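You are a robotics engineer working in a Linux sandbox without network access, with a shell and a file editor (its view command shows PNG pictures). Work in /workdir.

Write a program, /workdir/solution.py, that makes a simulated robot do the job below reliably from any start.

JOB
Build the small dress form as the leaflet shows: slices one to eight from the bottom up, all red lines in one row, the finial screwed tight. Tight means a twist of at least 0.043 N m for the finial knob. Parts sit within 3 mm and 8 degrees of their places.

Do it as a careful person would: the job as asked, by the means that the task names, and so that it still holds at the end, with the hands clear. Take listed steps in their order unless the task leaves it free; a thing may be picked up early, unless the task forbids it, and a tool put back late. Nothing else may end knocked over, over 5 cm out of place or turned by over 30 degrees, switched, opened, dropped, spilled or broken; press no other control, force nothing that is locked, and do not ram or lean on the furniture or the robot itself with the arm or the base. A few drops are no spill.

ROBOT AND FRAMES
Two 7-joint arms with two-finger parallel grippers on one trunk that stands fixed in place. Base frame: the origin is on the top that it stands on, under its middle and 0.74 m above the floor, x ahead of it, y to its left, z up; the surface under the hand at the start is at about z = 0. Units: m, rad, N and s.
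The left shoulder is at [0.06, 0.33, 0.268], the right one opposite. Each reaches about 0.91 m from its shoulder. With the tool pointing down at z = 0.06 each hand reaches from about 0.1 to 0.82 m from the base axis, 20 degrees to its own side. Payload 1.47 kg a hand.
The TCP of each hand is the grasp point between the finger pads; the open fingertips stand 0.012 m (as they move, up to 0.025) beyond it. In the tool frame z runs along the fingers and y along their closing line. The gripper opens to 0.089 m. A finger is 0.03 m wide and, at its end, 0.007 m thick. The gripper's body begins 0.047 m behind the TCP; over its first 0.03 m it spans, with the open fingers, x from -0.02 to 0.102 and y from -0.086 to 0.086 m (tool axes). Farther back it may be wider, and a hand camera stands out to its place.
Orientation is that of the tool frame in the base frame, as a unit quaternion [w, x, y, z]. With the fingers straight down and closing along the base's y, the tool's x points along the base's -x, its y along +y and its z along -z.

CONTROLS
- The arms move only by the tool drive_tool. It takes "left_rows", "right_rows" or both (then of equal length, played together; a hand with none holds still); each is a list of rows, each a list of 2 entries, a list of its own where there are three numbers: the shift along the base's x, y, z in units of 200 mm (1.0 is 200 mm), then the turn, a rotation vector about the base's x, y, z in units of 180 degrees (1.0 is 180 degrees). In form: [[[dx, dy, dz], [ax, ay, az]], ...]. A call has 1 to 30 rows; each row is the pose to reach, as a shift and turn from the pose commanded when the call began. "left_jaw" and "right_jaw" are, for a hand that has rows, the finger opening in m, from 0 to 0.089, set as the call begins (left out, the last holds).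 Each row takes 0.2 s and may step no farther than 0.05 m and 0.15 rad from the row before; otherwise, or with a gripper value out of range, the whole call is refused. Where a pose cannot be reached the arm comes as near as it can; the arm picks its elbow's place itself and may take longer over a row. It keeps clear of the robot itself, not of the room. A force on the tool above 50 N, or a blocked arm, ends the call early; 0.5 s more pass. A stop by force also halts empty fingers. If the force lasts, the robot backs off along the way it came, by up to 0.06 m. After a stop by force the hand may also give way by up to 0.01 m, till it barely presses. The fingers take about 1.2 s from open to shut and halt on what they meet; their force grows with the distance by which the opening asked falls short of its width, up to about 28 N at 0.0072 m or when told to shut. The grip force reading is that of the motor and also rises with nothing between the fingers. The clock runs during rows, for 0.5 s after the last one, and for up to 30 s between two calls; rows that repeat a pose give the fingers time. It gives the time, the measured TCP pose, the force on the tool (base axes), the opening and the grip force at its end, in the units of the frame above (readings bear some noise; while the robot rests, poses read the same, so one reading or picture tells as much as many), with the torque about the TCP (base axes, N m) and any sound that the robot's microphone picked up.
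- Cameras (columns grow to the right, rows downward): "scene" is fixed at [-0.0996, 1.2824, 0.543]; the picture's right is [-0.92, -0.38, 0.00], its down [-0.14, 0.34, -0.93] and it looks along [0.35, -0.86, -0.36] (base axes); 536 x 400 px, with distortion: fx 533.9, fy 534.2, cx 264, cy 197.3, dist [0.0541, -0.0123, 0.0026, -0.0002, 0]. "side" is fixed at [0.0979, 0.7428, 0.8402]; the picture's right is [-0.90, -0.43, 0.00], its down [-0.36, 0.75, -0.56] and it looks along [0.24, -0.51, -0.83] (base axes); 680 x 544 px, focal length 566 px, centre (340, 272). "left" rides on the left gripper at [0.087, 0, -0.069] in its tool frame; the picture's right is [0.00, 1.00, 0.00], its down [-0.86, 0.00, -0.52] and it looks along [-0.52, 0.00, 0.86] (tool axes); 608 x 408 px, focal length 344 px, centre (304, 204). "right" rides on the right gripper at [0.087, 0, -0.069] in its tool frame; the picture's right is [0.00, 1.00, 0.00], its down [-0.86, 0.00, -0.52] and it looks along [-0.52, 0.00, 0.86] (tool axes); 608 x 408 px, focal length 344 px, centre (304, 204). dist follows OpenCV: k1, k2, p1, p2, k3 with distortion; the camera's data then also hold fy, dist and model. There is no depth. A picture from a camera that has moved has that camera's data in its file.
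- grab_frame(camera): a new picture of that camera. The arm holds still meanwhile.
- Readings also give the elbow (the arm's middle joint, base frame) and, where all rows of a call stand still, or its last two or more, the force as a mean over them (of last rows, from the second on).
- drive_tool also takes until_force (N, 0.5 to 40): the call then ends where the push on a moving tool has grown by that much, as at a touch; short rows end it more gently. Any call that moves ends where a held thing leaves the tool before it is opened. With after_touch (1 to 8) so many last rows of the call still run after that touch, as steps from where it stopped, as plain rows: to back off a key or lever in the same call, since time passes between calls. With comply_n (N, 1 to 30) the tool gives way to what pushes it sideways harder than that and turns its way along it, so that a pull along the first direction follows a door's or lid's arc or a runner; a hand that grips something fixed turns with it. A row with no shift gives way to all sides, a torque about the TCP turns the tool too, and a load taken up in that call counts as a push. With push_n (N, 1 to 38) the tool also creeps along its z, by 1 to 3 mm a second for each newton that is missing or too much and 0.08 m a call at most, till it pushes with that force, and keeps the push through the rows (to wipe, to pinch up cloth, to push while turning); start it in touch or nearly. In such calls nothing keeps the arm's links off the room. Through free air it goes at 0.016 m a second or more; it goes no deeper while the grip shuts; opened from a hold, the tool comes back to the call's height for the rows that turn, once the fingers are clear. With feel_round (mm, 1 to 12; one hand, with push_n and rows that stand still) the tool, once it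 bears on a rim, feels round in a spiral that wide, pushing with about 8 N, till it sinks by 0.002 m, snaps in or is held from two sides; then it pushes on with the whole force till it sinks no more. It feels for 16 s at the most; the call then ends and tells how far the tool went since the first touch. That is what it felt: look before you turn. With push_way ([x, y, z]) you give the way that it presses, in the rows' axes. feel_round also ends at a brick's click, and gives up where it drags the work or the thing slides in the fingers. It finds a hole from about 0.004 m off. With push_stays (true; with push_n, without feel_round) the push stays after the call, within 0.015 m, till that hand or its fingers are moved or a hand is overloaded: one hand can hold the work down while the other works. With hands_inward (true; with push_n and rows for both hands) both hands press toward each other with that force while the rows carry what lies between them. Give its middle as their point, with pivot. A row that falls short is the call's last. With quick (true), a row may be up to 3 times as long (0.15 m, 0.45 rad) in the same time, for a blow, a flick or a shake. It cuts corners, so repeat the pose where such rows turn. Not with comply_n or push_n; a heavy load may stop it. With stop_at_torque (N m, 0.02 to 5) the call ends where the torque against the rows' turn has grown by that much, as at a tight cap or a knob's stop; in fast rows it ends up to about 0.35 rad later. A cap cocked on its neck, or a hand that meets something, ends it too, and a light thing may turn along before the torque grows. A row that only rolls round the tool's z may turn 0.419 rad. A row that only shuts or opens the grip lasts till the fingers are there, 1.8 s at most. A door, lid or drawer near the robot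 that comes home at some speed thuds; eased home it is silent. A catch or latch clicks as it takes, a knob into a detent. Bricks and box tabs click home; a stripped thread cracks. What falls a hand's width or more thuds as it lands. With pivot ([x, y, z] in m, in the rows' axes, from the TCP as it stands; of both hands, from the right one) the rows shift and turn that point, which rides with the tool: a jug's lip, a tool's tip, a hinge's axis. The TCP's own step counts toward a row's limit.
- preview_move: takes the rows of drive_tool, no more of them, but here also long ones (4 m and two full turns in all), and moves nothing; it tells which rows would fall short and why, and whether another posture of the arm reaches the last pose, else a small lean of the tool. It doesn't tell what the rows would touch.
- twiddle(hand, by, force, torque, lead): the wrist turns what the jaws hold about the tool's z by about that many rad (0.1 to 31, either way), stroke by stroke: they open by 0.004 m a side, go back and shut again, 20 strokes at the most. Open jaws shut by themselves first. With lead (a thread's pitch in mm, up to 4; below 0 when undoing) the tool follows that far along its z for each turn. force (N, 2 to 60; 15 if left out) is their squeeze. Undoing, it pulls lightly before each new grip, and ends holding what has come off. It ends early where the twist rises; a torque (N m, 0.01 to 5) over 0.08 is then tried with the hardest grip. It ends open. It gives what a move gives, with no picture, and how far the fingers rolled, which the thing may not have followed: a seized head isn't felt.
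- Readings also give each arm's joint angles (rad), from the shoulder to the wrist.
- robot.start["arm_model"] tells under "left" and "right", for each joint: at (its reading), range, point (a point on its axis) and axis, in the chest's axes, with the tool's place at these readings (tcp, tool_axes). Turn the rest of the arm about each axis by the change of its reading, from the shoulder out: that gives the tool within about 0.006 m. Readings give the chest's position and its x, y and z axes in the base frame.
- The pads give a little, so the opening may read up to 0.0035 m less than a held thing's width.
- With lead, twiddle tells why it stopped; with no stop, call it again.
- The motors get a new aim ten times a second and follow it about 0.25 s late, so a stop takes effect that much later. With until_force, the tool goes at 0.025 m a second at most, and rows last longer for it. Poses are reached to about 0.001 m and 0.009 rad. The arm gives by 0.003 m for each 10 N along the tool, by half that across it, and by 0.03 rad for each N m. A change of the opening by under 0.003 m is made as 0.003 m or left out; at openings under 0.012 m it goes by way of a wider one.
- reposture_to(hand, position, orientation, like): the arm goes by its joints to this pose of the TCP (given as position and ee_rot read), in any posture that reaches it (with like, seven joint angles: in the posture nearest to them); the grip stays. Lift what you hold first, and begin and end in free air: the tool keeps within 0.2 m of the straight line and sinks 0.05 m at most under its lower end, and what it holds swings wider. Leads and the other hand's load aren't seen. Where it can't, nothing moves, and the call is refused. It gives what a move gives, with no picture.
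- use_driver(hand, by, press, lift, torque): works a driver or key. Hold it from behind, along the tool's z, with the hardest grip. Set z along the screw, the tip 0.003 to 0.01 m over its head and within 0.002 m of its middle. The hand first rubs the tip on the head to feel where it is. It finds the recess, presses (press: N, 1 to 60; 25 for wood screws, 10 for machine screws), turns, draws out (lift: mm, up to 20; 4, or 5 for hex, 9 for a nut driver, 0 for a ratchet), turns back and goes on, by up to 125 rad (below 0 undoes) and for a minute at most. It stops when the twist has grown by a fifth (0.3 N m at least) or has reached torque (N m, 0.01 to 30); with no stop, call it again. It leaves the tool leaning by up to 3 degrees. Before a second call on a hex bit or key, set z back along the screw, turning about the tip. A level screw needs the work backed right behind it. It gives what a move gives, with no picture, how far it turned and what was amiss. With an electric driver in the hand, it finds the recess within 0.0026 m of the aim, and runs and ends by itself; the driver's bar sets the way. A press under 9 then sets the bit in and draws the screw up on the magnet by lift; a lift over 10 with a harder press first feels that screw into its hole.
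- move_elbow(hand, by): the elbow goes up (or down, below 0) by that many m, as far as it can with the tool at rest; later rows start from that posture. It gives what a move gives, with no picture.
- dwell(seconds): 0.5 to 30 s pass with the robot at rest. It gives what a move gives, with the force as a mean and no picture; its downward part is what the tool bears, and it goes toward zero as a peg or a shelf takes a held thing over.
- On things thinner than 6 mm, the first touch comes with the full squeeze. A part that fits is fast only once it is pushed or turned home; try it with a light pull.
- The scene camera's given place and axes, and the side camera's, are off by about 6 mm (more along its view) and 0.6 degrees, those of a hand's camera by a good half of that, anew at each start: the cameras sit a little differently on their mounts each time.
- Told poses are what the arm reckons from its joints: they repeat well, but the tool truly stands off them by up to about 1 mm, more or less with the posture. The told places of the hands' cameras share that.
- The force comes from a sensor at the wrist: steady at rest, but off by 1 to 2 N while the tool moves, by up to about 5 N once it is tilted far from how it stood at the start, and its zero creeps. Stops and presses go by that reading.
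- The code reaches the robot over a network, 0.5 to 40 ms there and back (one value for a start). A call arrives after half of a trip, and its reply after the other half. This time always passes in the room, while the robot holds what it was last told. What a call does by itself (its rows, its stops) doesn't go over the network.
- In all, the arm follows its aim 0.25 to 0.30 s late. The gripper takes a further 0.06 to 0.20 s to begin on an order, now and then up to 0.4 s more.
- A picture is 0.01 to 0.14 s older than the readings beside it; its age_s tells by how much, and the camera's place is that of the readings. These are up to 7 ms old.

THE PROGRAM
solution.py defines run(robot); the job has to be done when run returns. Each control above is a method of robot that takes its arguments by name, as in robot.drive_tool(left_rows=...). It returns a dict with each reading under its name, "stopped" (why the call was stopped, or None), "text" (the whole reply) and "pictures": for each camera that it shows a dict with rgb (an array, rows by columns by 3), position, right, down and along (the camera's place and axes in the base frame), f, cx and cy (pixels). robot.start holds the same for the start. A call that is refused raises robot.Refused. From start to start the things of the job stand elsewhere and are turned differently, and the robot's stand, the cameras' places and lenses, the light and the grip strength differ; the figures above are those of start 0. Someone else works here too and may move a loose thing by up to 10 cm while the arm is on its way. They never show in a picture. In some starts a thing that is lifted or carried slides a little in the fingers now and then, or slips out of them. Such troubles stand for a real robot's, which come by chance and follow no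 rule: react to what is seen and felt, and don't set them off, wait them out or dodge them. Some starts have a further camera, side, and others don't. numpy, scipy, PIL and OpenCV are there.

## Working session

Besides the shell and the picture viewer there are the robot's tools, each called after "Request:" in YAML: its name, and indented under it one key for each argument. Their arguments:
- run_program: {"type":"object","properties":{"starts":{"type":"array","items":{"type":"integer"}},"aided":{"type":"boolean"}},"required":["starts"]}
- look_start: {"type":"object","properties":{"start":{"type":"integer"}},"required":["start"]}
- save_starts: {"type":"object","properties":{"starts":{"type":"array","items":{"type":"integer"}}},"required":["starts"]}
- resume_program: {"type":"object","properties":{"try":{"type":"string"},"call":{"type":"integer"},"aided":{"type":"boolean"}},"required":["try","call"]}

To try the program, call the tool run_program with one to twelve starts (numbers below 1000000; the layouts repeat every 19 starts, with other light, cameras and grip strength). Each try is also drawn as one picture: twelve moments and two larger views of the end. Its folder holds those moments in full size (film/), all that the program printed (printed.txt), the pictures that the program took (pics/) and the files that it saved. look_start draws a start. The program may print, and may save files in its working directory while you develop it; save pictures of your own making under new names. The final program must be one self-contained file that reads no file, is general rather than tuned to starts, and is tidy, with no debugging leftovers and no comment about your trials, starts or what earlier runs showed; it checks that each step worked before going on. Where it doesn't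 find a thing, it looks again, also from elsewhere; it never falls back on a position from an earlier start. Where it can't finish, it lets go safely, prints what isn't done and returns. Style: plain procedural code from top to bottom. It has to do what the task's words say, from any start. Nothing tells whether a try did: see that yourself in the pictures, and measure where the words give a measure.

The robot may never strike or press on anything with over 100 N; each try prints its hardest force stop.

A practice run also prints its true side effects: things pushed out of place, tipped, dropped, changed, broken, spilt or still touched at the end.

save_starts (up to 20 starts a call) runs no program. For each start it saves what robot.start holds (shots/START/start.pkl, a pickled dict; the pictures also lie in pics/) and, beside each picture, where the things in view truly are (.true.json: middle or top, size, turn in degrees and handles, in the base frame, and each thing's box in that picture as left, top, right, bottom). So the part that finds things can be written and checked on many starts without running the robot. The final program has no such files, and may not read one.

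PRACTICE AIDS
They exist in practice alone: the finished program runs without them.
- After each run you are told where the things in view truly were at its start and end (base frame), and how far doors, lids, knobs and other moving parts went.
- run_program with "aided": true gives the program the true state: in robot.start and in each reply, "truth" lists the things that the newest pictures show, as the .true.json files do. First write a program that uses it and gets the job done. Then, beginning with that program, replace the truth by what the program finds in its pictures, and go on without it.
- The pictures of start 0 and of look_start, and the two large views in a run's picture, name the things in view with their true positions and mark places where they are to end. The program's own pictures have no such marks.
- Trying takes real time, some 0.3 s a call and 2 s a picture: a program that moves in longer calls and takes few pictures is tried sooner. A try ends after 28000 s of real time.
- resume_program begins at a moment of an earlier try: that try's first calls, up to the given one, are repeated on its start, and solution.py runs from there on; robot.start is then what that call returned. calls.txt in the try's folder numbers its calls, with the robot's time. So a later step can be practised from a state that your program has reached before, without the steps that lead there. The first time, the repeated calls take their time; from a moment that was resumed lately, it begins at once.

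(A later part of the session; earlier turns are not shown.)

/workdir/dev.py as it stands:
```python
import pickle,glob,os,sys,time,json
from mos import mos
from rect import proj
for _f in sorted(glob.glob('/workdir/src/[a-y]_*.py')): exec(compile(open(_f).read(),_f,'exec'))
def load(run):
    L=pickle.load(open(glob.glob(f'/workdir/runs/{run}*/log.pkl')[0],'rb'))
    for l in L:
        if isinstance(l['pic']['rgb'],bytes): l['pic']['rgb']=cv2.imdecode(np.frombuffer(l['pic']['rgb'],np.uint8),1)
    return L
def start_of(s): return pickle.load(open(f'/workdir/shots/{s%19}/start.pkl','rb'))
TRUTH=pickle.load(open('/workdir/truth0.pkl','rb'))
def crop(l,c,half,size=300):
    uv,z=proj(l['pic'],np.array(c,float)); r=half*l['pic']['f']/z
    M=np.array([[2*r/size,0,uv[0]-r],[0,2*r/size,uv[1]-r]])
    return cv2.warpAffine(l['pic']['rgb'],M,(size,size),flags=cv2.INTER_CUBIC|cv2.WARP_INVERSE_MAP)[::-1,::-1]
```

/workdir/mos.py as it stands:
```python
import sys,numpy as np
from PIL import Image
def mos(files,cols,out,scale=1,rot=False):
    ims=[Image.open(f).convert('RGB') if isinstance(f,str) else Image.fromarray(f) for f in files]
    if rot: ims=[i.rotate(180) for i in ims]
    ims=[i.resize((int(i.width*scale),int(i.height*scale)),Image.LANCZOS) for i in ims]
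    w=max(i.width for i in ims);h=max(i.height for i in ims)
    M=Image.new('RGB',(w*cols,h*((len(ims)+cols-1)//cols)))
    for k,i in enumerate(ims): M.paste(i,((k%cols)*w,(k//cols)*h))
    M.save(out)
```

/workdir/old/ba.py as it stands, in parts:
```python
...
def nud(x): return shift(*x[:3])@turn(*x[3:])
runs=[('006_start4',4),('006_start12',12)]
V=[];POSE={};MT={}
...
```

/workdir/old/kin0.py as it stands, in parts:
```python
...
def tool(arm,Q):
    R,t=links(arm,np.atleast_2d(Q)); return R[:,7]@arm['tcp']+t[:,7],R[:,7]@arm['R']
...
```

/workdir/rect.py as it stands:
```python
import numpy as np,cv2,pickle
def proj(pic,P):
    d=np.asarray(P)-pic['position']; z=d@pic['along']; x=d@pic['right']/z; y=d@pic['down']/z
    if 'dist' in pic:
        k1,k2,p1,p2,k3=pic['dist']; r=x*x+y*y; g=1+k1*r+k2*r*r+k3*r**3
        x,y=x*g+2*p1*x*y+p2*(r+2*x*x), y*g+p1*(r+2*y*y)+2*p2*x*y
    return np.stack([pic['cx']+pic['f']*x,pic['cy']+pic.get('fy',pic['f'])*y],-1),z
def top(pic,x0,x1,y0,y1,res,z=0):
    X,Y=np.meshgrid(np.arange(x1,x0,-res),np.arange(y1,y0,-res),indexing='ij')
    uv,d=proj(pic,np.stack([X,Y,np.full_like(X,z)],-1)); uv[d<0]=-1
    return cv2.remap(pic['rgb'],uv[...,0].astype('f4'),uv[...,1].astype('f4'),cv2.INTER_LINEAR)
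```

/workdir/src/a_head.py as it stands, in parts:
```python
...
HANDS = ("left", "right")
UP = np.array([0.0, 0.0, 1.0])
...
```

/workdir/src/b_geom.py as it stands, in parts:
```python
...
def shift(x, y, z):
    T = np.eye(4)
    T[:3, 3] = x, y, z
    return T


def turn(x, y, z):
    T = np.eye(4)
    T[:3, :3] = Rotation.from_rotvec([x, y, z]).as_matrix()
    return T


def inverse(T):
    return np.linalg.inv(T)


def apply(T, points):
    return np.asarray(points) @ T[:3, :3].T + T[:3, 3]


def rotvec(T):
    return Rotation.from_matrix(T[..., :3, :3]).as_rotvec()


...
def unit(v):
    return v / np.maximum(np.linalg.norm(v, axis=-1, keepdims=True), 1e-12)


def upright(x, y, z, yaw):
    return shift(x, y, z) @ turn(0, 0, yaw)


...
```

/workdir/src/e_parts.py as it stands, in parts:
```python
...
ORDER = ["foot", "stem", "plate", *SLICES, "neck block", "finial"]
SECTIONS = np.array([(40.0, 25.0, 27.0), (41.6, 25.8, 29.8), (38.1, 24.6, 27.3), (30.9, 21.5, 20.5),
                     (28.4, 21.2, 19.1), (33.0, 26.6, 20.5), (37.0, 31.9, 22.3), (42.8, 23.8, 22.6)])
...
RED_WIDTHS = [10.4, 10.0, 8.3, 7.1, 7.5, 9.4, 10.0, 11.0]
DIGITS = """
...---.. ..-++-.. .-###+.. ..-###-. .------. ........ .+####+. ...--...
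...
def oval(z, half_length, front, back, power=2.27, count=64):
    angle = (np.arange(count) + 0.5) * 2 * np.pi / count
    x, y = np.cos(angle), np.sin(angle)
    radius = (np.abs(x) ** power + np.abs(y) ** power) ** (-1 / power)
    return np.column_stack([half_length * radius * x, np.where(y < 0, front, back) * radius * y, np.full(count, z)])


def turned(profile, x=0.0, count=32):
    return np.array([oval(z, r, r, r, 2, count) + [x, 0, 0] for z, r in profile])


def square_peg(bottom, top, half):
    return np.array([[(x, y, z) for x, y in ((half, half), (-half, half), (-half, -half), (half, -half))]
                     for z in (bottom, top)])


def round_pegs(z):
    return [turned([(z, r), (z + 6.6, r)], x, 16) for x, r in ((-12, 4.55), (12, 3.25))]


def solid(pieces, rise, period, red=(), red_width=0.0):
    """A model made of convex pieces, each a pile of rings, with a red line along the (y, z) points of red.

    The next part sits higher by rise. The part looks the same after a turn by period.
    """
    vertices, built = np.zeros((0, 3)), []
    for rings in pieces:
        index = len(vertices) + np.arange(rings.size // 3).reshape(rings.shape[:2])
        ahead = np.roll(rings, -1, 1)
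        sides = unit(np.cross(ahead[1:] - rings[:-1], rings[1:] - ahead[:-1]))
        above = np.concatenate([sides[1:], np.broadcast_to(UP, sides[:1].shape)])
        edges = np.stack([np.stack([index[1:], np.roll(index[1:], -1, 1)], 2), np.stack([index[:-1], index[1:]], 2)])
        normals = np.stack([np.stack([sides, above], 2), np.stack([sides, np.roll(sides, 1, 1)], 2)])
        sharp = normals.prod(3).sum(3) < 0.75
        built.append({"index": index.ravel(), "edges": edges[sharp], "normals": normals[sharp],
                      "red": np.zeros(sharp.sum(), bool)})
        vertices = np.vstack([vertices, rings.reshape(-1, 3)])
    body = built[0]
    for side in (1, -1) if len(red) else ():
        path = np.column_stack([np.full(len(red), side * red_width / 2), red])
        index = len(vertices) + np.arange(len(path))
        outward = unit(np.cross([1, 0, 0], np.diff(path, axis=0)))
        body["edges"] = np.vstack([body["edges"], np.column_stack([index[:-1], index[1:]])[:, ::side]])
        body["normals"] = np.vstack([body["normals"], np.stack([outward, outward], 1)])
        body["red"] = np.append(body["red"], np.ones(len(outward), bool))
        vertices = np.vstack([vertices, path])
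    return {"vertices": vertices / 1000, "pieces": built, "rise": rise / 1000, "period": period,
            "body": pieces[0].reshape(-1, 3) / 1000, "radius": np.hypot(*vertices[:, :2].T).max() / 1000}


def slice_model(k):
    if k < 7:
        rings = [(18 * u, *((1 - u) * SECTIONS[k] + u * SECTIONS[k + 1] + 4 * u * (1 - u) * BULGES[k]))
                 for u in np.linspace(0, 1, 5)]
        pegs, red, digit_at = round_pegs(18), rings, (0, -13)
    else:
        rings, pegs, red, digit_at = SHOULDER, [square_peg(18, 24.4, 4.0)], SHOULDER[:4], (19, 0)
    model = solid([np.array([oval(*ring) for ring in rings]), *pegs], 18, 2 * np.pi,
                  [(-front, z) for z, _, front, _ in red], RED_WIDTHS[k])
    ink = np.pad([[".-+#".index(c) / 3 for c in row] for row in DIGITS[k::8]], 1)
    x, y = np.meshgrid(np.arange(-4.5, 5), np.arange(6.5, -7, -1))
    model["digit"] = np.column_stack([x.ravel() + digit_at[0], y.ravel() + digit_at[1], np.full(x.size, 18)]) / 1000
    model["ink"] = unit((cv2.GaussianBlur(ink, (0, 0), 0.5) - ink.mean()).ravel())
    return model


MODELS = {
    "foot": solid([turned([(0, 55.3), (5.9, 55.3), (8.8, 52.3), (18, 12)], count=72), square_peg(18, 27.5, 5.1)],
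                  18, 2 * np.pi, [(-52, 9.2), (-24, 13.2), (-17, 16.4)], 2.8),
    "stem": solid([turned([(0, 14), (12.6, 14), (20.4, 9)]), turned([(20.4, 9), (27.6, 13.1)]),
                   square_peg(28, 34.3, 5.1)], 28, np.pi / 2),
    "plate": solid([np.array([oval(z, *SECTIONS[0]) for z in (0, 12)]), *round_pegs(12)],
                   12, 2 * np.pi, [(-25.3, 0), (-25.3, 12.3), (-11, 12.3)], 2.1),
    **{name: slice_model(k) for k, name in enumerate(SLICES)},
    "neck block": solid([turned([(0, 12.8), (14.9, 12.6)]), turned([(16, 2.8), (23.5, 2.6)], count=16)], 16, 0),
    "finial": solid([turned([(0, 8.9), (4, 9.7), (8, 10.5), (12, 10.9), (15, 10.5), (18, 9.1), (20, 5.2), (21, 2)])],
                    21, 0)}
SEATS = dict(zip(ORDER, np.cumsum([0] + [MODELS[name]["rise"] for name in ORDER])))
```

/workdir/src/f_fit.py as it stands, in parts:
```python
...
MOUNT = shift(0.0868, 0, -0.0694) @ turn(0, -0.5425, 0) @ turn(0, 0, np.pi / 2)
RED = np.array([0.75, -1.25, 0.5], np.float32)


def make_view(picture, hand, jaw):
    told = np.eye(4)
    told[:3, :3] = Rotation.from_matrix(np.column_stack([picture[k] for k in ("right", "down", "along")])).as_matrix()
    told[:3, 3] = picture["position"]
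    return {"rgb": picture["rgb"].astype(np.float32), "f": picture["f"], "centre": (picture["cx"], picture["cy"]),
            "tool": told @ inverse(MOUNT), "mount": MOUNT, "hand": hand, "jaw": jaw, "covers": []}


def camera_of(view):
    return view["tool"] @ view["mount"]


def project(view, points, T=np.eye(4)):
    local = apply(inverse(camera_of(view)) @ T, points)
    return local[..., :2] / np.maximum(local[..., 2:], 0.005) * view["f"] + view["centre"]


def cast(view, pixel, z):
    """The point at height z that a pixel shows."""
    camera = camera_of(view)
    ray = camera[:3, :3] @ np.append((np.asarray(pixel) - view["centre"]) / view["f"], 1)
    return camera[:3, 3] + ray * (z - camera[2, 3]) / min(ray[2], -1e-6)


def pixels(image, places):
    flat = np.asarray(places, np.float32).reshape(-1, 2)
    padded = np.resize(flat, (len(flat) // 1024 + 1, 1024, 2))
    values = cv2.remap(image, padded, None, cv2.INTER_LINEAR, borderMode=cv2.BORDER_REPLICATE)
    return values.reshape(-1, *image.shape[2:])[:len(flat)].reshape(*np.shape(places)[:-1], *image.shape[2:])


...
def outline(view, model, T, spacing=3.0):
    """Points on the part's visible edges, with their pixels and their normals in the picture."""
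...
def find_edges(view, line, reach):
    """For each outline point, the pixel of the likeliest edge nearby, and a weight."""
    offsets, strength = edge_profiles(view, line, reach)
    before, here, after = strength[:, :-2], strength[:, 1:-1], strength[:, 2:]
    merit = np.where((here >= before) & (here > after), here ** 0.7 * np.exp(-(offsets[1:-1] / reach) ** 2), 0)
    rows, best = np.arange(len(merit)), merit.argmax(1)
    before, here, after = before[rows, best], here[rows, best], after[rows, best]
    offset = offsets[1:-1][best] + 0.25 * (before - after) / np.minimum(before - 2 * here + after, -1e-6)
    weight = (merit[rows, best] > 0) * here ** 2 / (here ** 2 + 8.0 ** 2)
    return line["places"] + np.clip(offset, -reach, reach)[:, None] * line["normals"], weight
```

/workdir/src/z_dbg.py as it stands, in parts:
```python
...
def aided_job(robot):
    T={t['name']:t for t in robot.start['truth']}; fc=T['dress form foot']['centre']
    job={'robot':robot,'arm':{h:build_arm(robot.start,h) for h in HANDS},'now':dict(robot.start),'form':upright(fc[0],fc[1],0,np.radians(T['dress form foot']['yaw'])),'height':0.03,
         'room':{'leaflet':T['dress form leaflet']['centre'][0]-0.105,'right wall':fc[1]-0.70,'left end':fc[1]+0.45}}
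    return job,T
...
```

```bash
cd /workdir; python - <<'EOF'
s=open('src/e_parts.py').read()
old=s[s.index("    ink = np.pad("):s.index("MODELS = {")]
new='''    ink = np.pad([[".-+#".index(c) / 3 for c in row] for row in DIGITS[k::8]], 1)
    x, y = np.meshgrid(np.arange(-4.5, 5), np.arange(6.5, -7, -1))
    return marked(model, x + digit_at[0], y + digit_at[1], 18 + 0 * x, cv2.GaussianBlur(ink, (0, 0), 0.5), DARK)


def marked(model, x, y, z, ink, colour):
    """Adds the print by which a part and its front are known: how much of the colour lies at which points."""
    model["mark"] = np.column_stack([x.ravel(), y.ravel(), z.ravel()]) / 1000
    model["ink"], model["colour"] = unit((ink - ink.mean()).ravel()), colour
    return model


def lined(model, near, far):
    """Adds a red line on the part's top, between two (y, z) points, as its mark."""
    x, part = np.meshgrid(np.arange(-6.0, 7), np.linspace(0, 1, 10))
    y, z = (a + (b - a) * part for a, b in zip(near, far))
    return marked(model, x, y, z, np.exp(-(x / 1.6) ** 2), RED)


'''
s=s.replace(old,new)
old=s[s.index('    "foot": solid('):s.index('    **{name: slice_model')]
new='''    "foot": lined(solid([turned([(0, 55.3), (5.9, 55.3), (8.8, 52.3), (18, 12)], count=72), square_peg(18, 27.5, 5.1)],
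                        18, 2 * np.pi, [(-52, 9.2), (-24, 13.2), (-17, 16.4)], 2.8), (-24, 13.2), (-48, 9.8)),
    "stem": solid([turned([(0, 14), (12.6, 14), (20.4, 9)]), turned([(20.4, 9), (27.6, 13.1)]),
                   square_peg(28, 34.3, 5.1)], 28, np.pi / 2),
    "plate": lined(solid([np.array([oval(z, *SECTIONS[0]) for z in (0, 12)]), *round_pegs(12)],
                         12, 2 * np.pi, [(-25.3, 0), (-25.3, 12.3), (-11, 12.3)], 2.1), (-12, 12.3), (-22, 12.3)),
'''
s=s.replace(old,new)
s=s.replace('DIGITS = """','RED = np.array([0.75, -1.25, 0.5], np.float32)\nDARK = np.array([-0.4, -0.4, -0.2], np.float32)\nDIGITS = """')
open('src/e_parts.py','w').write(s)
s=open('src/f_fit.py').read()
s=s.replace('RED = np.array([0.75, -1.25, 0.5], np.float32)\n','')
s=s.replace('''def make_view(picture, hand, jaw):
''','''def make_view(picture, mount, jaw):
''').replace('"mount": MOUNT, "hand": hand, "jaw": jaw,','"mount": mount, "jaw": jaw,')
s=s.replace('"""For each outline point, the pixel of the likeliest edge nearby, and a weight."""','"""For each outline point, how far along its normal the likeliest edge lies, and a weight."""')
s=s.replace('''    return line["places"] + np.clip(offset, -reach, reach)[:, None] * line["normals"], weight
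''','''    return np.clip(offset, -reach, reach), weight / (1 + (4 * offset / reach) ** 2) ** 2


def edge_maps(view):
    """For eight directions, how clearly each pixel shows an edge across that direction (0 to 1)."""
    if "maps" not in view:
        smooth = cv2.GaussianBlur(view["rgb"], (0, 0), 1.1)
        across, down = (cv2.Sobel(smooth, cv2.CV_32F, dx, 1 - dx, scale=1 / 8) for dx in (1, 0))
        xx, xy, yy = (cv2.transform(a * b, np.ones((1, 3))) for a, b in ((across, across), (across, down), (down, down)))
        steps = np.array([np.sqrt(np.abs(c * c * xx + 2 * c * s * xy + s * s * yy)) for c, s in
                          np.float32([(np.cos(angle), np.sin(angle)) for angle in np.arange(8) * np.pi / 8])])
        view["maps"] = np.maximum(steps - np.roll(steps, 4, 0), 0) / (steps + 3)
    return view["maps"]


def outline_scores(view, line, moves):
    """How well the outline lies on edges when it is moved by each of these whole pixel steps."""
    maps = edge_maps(view)
    _, height, width = maps.shape
    direction = np.round(np.arctan2(*line["normals"].T[::-1]) * 8 / np.pi).astype(int) % 8
    columns, rows = np.round(line["places"]).astype(int).T
    columns, rows = np.clip(columns + moves[:, :1], 0, width - 1), np.clip(rows + moves[:, 1:], 0, height - 1)
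    return maps.ravel()[(direction * height + rows) * width + columns].mean(1)


def find_shift(view, line, reach):
    """The pixel step within reach that best lays the whole outline on edges, and its score."""
    steps = np.arange(-reach, reach + 1)
    moves = np.stack(np.meshgrid(steps, steps), 2).reshape(-1, 2)
    scores = outline_scores(view, line, moves)
    return moves[scores.argmax()], scores.max()


def twist(step):
    return shift(*step[:3]) @ turn(*step[3:])


def edge_terms(view, model, T, reach):
    """The outline's errors and weights, and its slopes for small motions of the part, the camera and the tool."""
    line = outline(view, model, T)
    if len(line["points"]) < 12:
        return np.zeros(0), np.zeros(0), np.zeros((0, 18))
    if reach > 5:
        move, score = find_shift(view, line, reach)
        error = line["normals"] @ move
        weight = np.full(len(error), 8 * (score > 0.25) / len(error))
    else:
        error, weight = find_edges(view, line, reach)
    seen_from = inverse(camera_of(view)) @ T
    points = apply(seen_from, line["points"])
    depth, normals = points[:, 2:], line["normals"]
    gradient = view["f"] / depth * np.hstack([normals, -(normals * points[:, :2]).sum(1, keepdims=True) / depth])
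    slopes = []
    for frame, sign in ((inverse(seen_from), 1), (np.eye(4), -1), (view["mount"], -1)):
        way = sign * gradient @ frame[:3, :3].T
        slopes += [way, np.cross(apply(frame, points), way)]
    return error, weight, np.hstack(slopes)


def refine(views, name, T, slack, reaches=(4, 3, 2, 2), mount_slack=(1e-7,) * 6):
    """Fits a part's pose, and if it is given slack the camera's mount, to pictures of one hand.

    A slack tells how far each of x, y, z and the three turns may be off. Returns the pose and the mount.
    """
    count = 12 + 6 * len(views)
    spread = np.concatenate([slack, mount_slack, np.tile([0.0004] * 3 + [0.0008] * 3, len(views))])
    state = np.zeros(count)
    for reach in reaches:
        normal, pull = np.diag(spread ** -2.0), -state / spread ** 2
        for k, view in enumerate(views):
            index = np.r_[:12, 12 + 6 * k:18 + 6 * k]
            if reach > 5:
                edge_maps(view)
            moved = {**view, "mount": view["mount"] @ twist(state[6:12]), "tool": view["tool"] @ twist(state[index[12:]])}
            error, weight, slopes = edge_terms(moved, MODELS[name], T @ twist(state[:6]), reach)
            normal[np.ix_(index, index)] += slopes.T @ (slopes * weight[:, None])
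            pull[index] += slopes.T @ (weight * error)
        state += np.linalg.solve(normal, pull)
    return T @ twist(state[:6]), views[0]["mount"] @ twist(state[6:12])


def mark_score(view, name, poses):
    """For each pose, how well the picture shows the part's digit or red line there (-1 to 1)."""
    model = MODELS[name]
    points = model["mark"] @ poses[:, :3, :3].transpose(0, 2, 1) + poses[:, None, :3, 3]
    shade = pixels(view["rgb"], project(view, points)) @ model["colour"]
    shade -= shade.mean(1, keepdims=True)
    return shade @ model["ink"] / np.sqrt((shade ** 2).sum(1) + 9 * shade.shape[1])


def edge_score(view, name, T):
    """How well the picture shows the part's outline at this pose (0 to 1)."""
    line = outline(view, MODELS[name], T)
    return find_shift(view, line, 1)[1] if line["share"] > 0.35 and len(line["points"]) > 12 else 0.0


def search(view, name, T, reach, yaws=(0.0,)):
    """The level pose, within reach (m) of T and turned by one of the yaws, whose outline fits best."""
    best, best_score = T, -1.0
    middle = apply(T, MODELS[name]["rise"] / 2 * UP)
    reach = int(reach * view["f"] / np.linalg.norm(middle - camera_of(view)[:3, 3])) + 1
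    for yaw in yaws:
        line = outline(view, MODELS[name], T @ turn(0, 0, yaw))
        if len(line["points"]) > 12:
            move, score = find_shift(view, line, reach)
            if score > best_score:
                place = cast(view, project(view, middle) + move, middle[2])
                best, best_score = shift(*(place - middle)) @ T @ turn(0, 0, yaw), score
    return best
''')
open('src/f_fit.py','w').write(s)
s=open('dev.py').read()
s+='''
NAME=dict(zip(ORDER,['dress form foot','turned stem','oval plate','thigh slice','hip slice','high hip slice','waist slice','midriff slice','bust slice','chest slice','shoulder slice','neck block','finial knob']))
SHORT={v:k for k,v in NAME.items()}
def true_pose(t,name):
    b=MODELS[name]['body']; return upright(t['centre'][0],t['centre'][1],t['foot_top_z'][0],np.radians(t['yaw']))@shift(0,-(b[:,1].max()+b[:,1].min())/2,0)
def views_of(L,pred=lambda l:True):
    out=[]
    for l in L:
        if l['cam'] in HANDS and pred(l):
            v=make_view(l['pic'],l.get('mount',MOUNT),l['read'][l['cam']+'_grip_width']); v['tag']=l['tag']; v['l']=l; v['hand']=l['cam']; out.append(v)
    return out
def draw(v,lines,size=400,half=None):
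    if isinstance(lines,dict): lines=[lines]
    pl=np.vstack([l['places'] for l in lines])
    if len(pl)==0: return cv2.resize(v['rgb'].astype(np.uint8),(size,size))[::-1,::-1]
    c=(pl.min(0)+pl.max(0))/2; r=half or (np.ptp(pl,axis=0).max()*0.6+4); k=size/(2*r)
    im=cv2.warpAffine(v['rgb'],np.array([[1/k,0,c[0]-r],[0,1/k,c[1]-r]]),(size,size),flags=cv2.INTER_CUBIC|cv2.WARP_INVERSE_MAP).clip(0,255).astype(np.uint8)
    for j,line in enumerate(lines):
      for i,p in enumerate(line['places']):
        q=((p-c+r)*k*16).astype(int); cv2.circle(im,tuple(q),16,(0,255,255) if line['red'][i] else [(0,255,0),(255,0,255),(0,0,255)][j%3],-1,cv2.LINE_AA,4)
    return im[::-1,::-1]
def dif(A,B):
    E=inverse(A)@B; return np.r_[E[:3,3]*1000,np.degrees(rotvec(E))].round(1)
'''
open('dev.py','w').write(s)
EOF
cat > t2.py <<'EOF'
from dev import *
np.set_printoptions(suppress=True,linewidth=170)
G,POSE,MT,DX=pickle.load(open('ba2.pkl','rb'))
for r,s in [('006_start4',4),('006_start12',12)]:
    V=views_of(load(r))
    for h in HANDS:
        vs=[v for v in V if v['hand']==h and v['tag']=='dress form foot']
        t=time.time()
        T0=true_pose(TRUTH[s][NAME['foot']],'foot')@upright(0.004,-0.003,0,0.05)
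        T,M=refine(vs,'foot',T0,[.01,.01,.0005,.002,.002,.1],(25,10,4,3,2,2),[.005]*3+[.01]*3)
        print(s,h,len(vs),'%.1fs'%(time.time()-t),dif(POSE[s,NAME['foot']],T),dif(MOUNT@twist(MT[s,h]),M))
        for n in ORDER:
            E=[];S=[];K=[];t=time.time()
            for v in V:
                if v['hand']==h and v['tag']==NAME[n]:
                    v['mount']=M; p=MODELS[n]['period']
                    T=POSE[s,NAME[n]]@upright(0.006,-0.005,0,0.1*(p>0))
                    T=search(v,n,T,0.012,np.radians([-12,-6,0,6,12]) if p else [0])
                    T,_=refine([v],n,T,[.003,.003,.003,.002,.002,.1 if p else 1e-5]); E.append(dif(POSE[s,NAME[n]],T)); S.append(edge_score(v,n,T))
                    K.append(mark_score(v,n,T[None])[0] if 'mark' in MODELS[n] else 0); v.pop('maps')
            if E: print('  ',n,len(E),'%.2fs'%((time.time()-t)/len(E)),np.mean(E,0)[[0,1,2,5]].round(1),np.std(E,0)[[0,1,2,5]].round(1),'edge %.2f-%.2f'%(min(S),max(S)),'mark %.2f-%.2f'%(min(K),max(K)))
EOF
python t2.py
```

```text
4 left 9 0.4s [-0.  -0.   0.4  0.1  0.   0.1] [-0.1  0.   0.1  0.   0.1  0. ]
   foot 9 0.05s [ 0.2 -0.2  0.1 -0.2] [0.8 0.8 0.5 0.3] edge 0.59-0.80 mark 0.91-0.99
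   plate 9 0.05s [0.1 0.4 0.2 0. ] [0.3 0.2 0.4 0.1] edge 0.66-0.73 mark 0.96-0.98
   slice 2 9 0.05s [-0.  -0.2 -0.1 -0. ] [0.2 0.2 0.2 0.2] edge 0.63-0.75 mark 0.92-0.95
   slice 4 10 0.04s [-0.  -0.  -0.  -0.1] [0.3 0.3 0.2 0.2] edge 0.59-0.76 mark 0.87-0.96
   slice 6 3 0.04s [ 0.1  0.  -0.4 -0.1] [0.1 0.2 0.2 0.1] edge 0.57-0.67 mark 0.88-0.95
   slice 8 10 0.04s [ 0.2  0.1 -0.2 -0. ] [0.4 0.3 0.5 0.1] edge 0.62-0.73 mark 0.58-0.96
   neck block 10 0.02s [ 0.1 -0.  -0.4  0. ] [0.3 0.4 0.6 0. ] edge 0.56-0.71 mark 0.00-0.00
4 right 8 0.2s [-0.2  0.4  0.3  0.1  0.2  1. ] [-0.2 -1.2 -4.1 -0.2  0.1  0.3]
   foot 8 0.04s [-1.5  2.   1.2  3.2] [3.  2.8 1.1 4.9] edge 0.39-0.72 mark 0.37-0.99
   stem 6 0.05s [-0.5 -0.5  2.4  1.1] [2.  1.9 1.4 3.1] edge 0.57-0.64 mark 0.00-0.00
   slice 1 11 0.07s [-2.2  0.7  0.6  2.5] [2.8 2.4 1.4 3.9] edge 0.42-0.71 mark -0.29-0.96
   slice 3 10 0.07s [0.1 0.1 1.3 0.9] [2.2 1.7 1.4 2.6] edge 0.51-0.70 mark 0.35-0.96
   slice 5 11 0.06s [-0.2  0.3  1.  -0.5] [2.2 1.8 1.6 3.9] edge 0.49-0.71 mark 0.05-0.96
   slice 7 10 0.05s [-1.5 -0.1  1.  -2. ] [2.6 1.7 1.5 2.7] edge 0.45-0.70 mark -0.21-0.97
   finial 8 0.02s [ 0.4 -0.2  1.8  0. ] [1.5 1.4 0.8 0. ] edge 0.62-0.69 mark 0.00-0.00
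12 left 11 0.4s [-0.1 -0.4  1.   0.2  0.2  0.1] [-0.6 -1.  -1.4 -0.3  0.2  0.1]
   foot 11 0.06s [ 0.7 -0.1  0.7 -0.6] [1.3 1.2 1.  1.1] edge 0.53-0.81 mark 0.65-0.99
   plate 9 0.05s [-0.5  0.8  1.2  0.7] [1.6 0.9 0.7 1.7] edge 0.35-0.70 mark 0.49-0.98
   slice 2 7 0.06s [ 0.5 -0.4  0.9  0.8] [0.8 0.7 0.6 1.8] edge 0.55-0.76 mark 0.27-0.96
   slice 4 10 0.05s [-0.   0.2  1.1 -0. ] [0.6 0.9 0.3 0.2] edge 0.56-0.77 mark 0.87-0.97
   slice 6 7 0.04s [0.5 0.2 0.6 1.3] [0.8 0.8 0.8 2.1] edge 0.57-0.71 mark 0.16-0.96
   slice 8 8 0.04s [0.4 0.1 1.1 0.4] [1.1 0.4 0.5 1.4] edge 0.60-0.70 mark 0.21-0.97
   neck block 9 0.02s [-0.4 -0.2 -0.   0. ] [0.4 0.4 0.8 0. ] edge 0.60-0.66 mark 0.00-0.00
12 right 11 0.3s [-0.1 -0.   0.8 -0.1  0.   0. ] [ 0.   0.4 -0.6  0.1  0.   0. ]
   foot 11 0.05s [ 0.4  0.   0.5 -0.4] [1.7 0.5 0.7 1.2] edge 0.58-0.81 mark 0.78-0.99
   stem 5 0.04s [ 0.1 -0.  -0.   1.5] [0.4 0.3 0.4 1.9] edge 0.54-0.63 mark 0.00-0.00
   slice 1 11 0.05s [ 0.  -0.   0.5  0.1] [0.3 0.3 0.4 0.3] edge 0.61-0.75 mark 0.87-0.97
   slice 3 10 0.05s [-0.1 -0.1  0.7 -0. ] [0.3 0.1 0.4 0.1] edge 0.63-0.73 mark 0.87-0.97
   slice 5 10 0.05s [-0.3  0.1  0.7 -0.1] [0.3 0.3 0.3 0.1] edge 0.58-0.76 mark 0.63-0.97
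   slice 7 10 0.06s [ 0.4 -0.   0.7  0.3] [0.4 0.1 0.5 1. ] edge 0.53-0.74 mark 0.54-0.98
   finial 10 0.01s [0.  0.1 0.3 0. ] [0.2 0.3 0.6 0. ] edge 0.57-0.72 mark 0.00-0.00
```

```bash
cd /workdir; sed -i 's/sharp = normals.prod(3).sum(3) < 0.75/sharp = normals.prod(3).sum(3) < 0.62/' src/e_parts.py; sed -i 's/    if reach > 5:$/    if reach > 9:/; s/            if reach > 5:/            if reach > 9:/' src/f_fit.py; sed -i 's/(25,10,4,3,2,2)/(25,10,9,9,7,6,5,4,3,2,2)/' t2.py; python t2.py
```

```text
4 left 9 0.6s [-0.1  0.   0.3  0.   0.   0. ] [ 0.  -0.1 -0.   0.   0.   0. ]
   foot 9 0.04s [ 0.1 -0.1  0.2 -0.1] [0.6 0.5 0.4 0.2] edge 0.72-0.80 mark 0.91-0.99
   plate 9 0.04s [-0.2  0.5  0.4 -0.1] [1.2 0.3 0.4 0.2] edge 0.63-0.73 mark 0.65-0.98
   slice 2 9 0.05s [ 0.  -0.2 -0.1  0. ] [0.2 0.2 0.2 0.2] edge 0.63-0.74 mark 0.90-0.95
   slice 4 10 0.06s [-0.   0.   0.  -0.1] [0.4 0.3 0.2 0.2] edge 0.59-0.75 mark 0.86-0.96
   slice 6 3 0.06s [ 0.1  0.  -0.4 -0.1] [0.  0.2 0.2 0.1] edge 0.57-0.67 mark 0.88-0.95
   slice 8 10 0.05s [ 0.4  0.1 -0.  -0. ] [1.1 0.3 0.6 0.1] edge 0.63-0.75 mark 0.15-0.96
   neck block 10 0.03s [ 0.1 -0.  -0.4  0. ] [0.3 0.4 0.6 0. ] edge 0.56-0.71 mark 0.00-0.00
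4 right 8 0.6s [-0.  -0.2  0.4 -0.   0.   0. ] [ 0.1 -0.3  0.4 -0.1 -0.  -0. ]
   foot 8 0.05s [ 0.2 -0.6  0.2 -0.2] [0.8 0.7 0.5 0.3] edge 0.65-0.80 mark 0.93-0.99
   stem 6 0.03s [ 0.1  0.2 -0.2  1.1] [0.3 0.6 0.5 3.1] edge 0.57-0.64 mark 0.00-0.00
   slice 1 11 0.05s [-0.6  0.2  0.1  0.9] [1.1 0.5 0.6 2.3] edge 0.53-0.75 mark -0.28-0.95
   slice 3 10 0.04s [ 0.5  0.2  0.1 -0.4] [0.2 0.5 0.6 1.1] edge 0.60-0.73 mark 0.31-0.97
   slice 5 11 0.04s [-0.3  1.  -0.  -0.2] [0.5 0.2 0.3 1.9] edge 0.57-0.77 mark 0.09-0.97
   slice 7 10 0.07s [-0.4  0.7  0.1  0.3] [0.6 0.4 0.4 1. ] edge 0.55-0.74 mark 0.37-0.97
   finial 8 0.03s [-0.1 -0.1  0.3  0. ] [0.4 0.4 0.5 0. ] edge 0.62-0.69 mark 0.00-0.00
12 left 11 0.4s [-0.  -0.1  0.4 -0.1  0.  -0.1] [-0.1 -0.1 -0.3  0.   0.   0. ]
   foot 11 0.04s [ 0.3 -0.7  0.1 -0.5] [1.  1.1 0.6 1.2] edge 0.56-0.81 mark 0.84-0.99
   plate 9 0.04s [-0.7  0.7  0.4  0.7] [1.7 0.8 0.4 1.9] edge 0.31-0.70 mark 0.31-0.98
   slice 2 7 0.04s [ 0.1 -0.1  0.   0.9] [0.6 0.3 0.5 2.2] edge 0.55-0.76 mark 0.72-0.96
   slice 4 10 0.03s [-0.1  0.2  0.2 -0. ] [0.2 0.5 0.3 0.1] edge 0.56-0.78 mark 0.89-0.97
   slice 6 7 0.03s [0.2 0.3 0.  1. ] [0.4 0.4 0.3 1.8] edge 0.62-0.70 mark 0.22-0.96
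   slice 8 8 0.03s [ 0.2 -0.   0.2 -0.1] [0.4 0.2 0.4 0.1] edge 0.62-0.72 mark 0.83-0.97
   neck block 9 0.02s [-0.4 -0.2 -0.6  0. ] [0.2 0.2 0.7 0. ] edge 0.60-0.66 mark 0.00-0.00
12 right 11 0.7s [-0.1  0.   0.9 -0.1  0.1 -0. ] [ 0.   0.2 -0.7  0.   0.   0. ]
   foot 11 0.05s [ 0.6 -0.2  0.6 -0.3] [1.6 0.6 0.7 0.7] edge 0.60-0.81 mark 0.79-0.99
   stem 5 0.04s [ 0.1 -0.  -0.   1.6] [0.4 0.3 0.4 1.9] edge 0.54-0.62 mark 0.00-0.00
   slice 1 11 0.05s [ 0.  -0.   0.6  0. ] [0.4 0.3 0.4 0.2] edge 0.62-0.75 mark 0.88-0.97
   slice 3 10 0.06s [-0.1 -0.1  0.8 -0. ] [0.3 0.2 0.4 0.2] edge 0.64-0.72 mark 0.86-0.97
   slice 5 10 0.05s [-0.2 -0.   0.7  0.4] [0.3 0.5 0.5 1.5] edge 0.58-0.75 mark 0.52-0.97
   slice 7 10 0.06s [ 0.5 -0.   0.8  0.3] [0.6 0.2 0.5 1.1] edge 0.53-0.73 mark 0.24-0.98
   finial 10 0.02s [0.2 0.2 0.4 0. ] [0.5 0.3 0.6 0. ] edge 0.57-0.72 mark 0.00-0.00
```

```bash
cd /workdir; sed -i 's/reaches=(4, 3, 2, 2)/reaches=(6, 5, 4, 3, 2, 2)/; s/(4 \* offset \/ reach) \*\* 2) \*\* 2/(3 * offset \/ reach) ** 2) ** 2/' src/f_fit.py; sed -i 's/T=search(v,n,T,0.012,np.radians(\[-12,-6,0,6,12\]) if p else \[0\])/T=search(v,n,T,0.012,np.radians([-16,-8,0,8,16]) if p else [0]); T=search(v,n,T,0.003,np.radians([-6,-3,0,3,6]) if p else [0])/' t2.py; python t2.py
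```

```text
4 left 9 0.7s [-0.1  0.   0.3  0.   0.   0. ] [ 0.  -0.1 -0.   0.   0.   0. ]
   foot 9 0.07s [-0.1  0.   0.3  0. ] [0.2 0.2 0.3 0.2] edge 0.74-0.80 mark 0.95-0.99
   plate 9 0.08s [0.1 0.4 0.3 0. ] [0.4 0.2 0.4 0.1] edge 0.66-0.73 mark 0.96-0.98
   slice 2 9 0.09s [ 0.  -0.2 -0.1 -0. ] [0.2 0.2 0.2 0.2] edge 0.63-0.74 mark 0.93-0.95
   slice 4 10 0.07s [-0.   0.   0.  -0.1] [0.3 0.3 0.2 0.3] edge 0.58-0.76 mark 0.87-0.96
   slice 6 3 0.06s [ 0.1 -0.  -0.3 -0.1] [0.  0.1 0.2 0.1] edge 0.57-0.67 mark 0.88-0.95
   slice 8 10 0.06s [ 0.1  0.1 -0.2  0. ] [0.2 0.3 0.5 0.1] edge 0.63-0.75 mark 0.77-0.96
   neck block 10 0.02s [ 0.2 -0.  -0.7  0. ] [0.3 0.4 1.2 0. ] edge 0.56-0.71 mark 0.00-0.00
4 right 8 0.4s [-0.  -0.2  0.5 -0.   0.   0. ] [ 0.2 -0.3  0.4 -0.1 -0.  -0. ]
   foot 8 0.05s [-0.  -0.2  0.5  0. ] [0.3 0.2 0.2 0.1] edge 0.73-0.80 mark 0.96-0.99
   stem 6 0.06s [ 0.2  0.2 -0.2 -0.2] [0.3 0.6 0.6 0.7] edge 0.59-0.64 mark 0.00-0.00
   slice 1 11 0.09s [-0.7  0.  -0.1 -0. ] [0.3 0.3 0.4 0.1] edge 0.62-0.75 mark 0.87-0.96
   slice 3 10 0.09s [0.6 0.3 0.4 0. ] [0.2 0.3 0.3 0.2] edge 0.63-0.73 mark 0.84-0.96
   slice 5 11 0.07s [-0.2  1.  -0.   0. ] [0.2 0.3 0.2 0.1] edge 0.62-0.77 mark 0.87-0.97
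   slice 7 10 0.09s [-0.6  0.6  0.  -0. ] [0.2 0.2 0.3 0.1] edge 0.62-0.74 mark 0.86-0.97
   finial 8 0.03s [-0.2 -0.1  0.3  0. ] [0.4 0.4 0.6 0. ] edge 0.63-0.69 mark 0.00-0.00
12 left 11 0.7s [-0.  -0.1  0.4 -0.1  0.  -0.1] [-0.1 -0.  -0.3  0.   0.   0. ]
   foot 11 0.07s [-0.  -0.1  0.4 -0. ] [0.1 0.1 0.2 0.1] edge 0.72-0.81 mark 0.81-0.99
   plate 9 0.07s [-0.1  0.5  0.3 -0. ] [0.4 0.5 0.5 0. ] edge 0.63-0.70 mark 0.95-0.98
   slice 2 7 0.07s [ 0.3 -0.2  0.1 -0. ] [0.4 0.2 0.3 0.2] edge 0.66-0.76 mark 0.92-0.96
   slice 4 10 0.06s [-0.1  0.2  0.2 -0. ] [0.3 0.5 0.3 0.1] edge 0.56-0.78 mark 0.89-0.97
   slice 6 7 0.05s [ 0.3  0.5  0.2 -0.1] [0.5 0.2 0.3 0.1] edge 0.62-0.70 mark 0.26-0.96
   slice 8 8 0.05s [ 0.2 -0.   0.2 -0.1] [0.4 0.2 0.4 0.1] edge 0.63-0.72 mark 0.87-0.97
   neck block 9 0.02s [-0.3 -0.2 -0.5  0. ] [0.2 0.3 0.5 0. ] edge 0.60-0.66 mark 0.00-0.00
12 right 11 0.4s [-0.1  0.   0.9 -0.1  0.1 -0. ] [ 0.   0.3 -0.7  0.   0.   0. ]
   foot 11 0.05s [ 0.6 -0.1  0.6 -0.4] [2.  0.6 1.  0.9] edge 0.62-0.81 mark 0.79-0.99
   stem 5 0.05s [ 0.1 -0.   0.   1.7] [0.4 0.3 0.4 2.6] edge 0.53-0.63 mark 0.00-0.00
   slice 1 11 0.07s [0.  0.  0.6 0. ] [0.4 0.3 0.4 0.1] edge 0.61-0.75 mark 0.88-0.97
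   slice 3 10 0.07s [-0.1 -0.1  0.8 -0. ] [0.3 0.2 0.4 0.1] edge 0.64-0.72 mark 0.87-0.97
   slice 5 10 0.06s [-0.3  0.1  0.8 -0.1] [0.3 0.4 0.2 0.1] edge 0.58-0.76 mark 0.64-0.97
   slice 7 10 0.08s [ 0.4 -0.1  0.7 -0.1] [0.3 0.3 0.4 0.2] edge 0.59-0.73 mark 0.90-0.98
   finial 10 0.02s [ 0.   0.1 -0.1  0. ] [0.2 0.3 1.6 0. ] edge 0.58-0.72 mark 0.00-0.00
```

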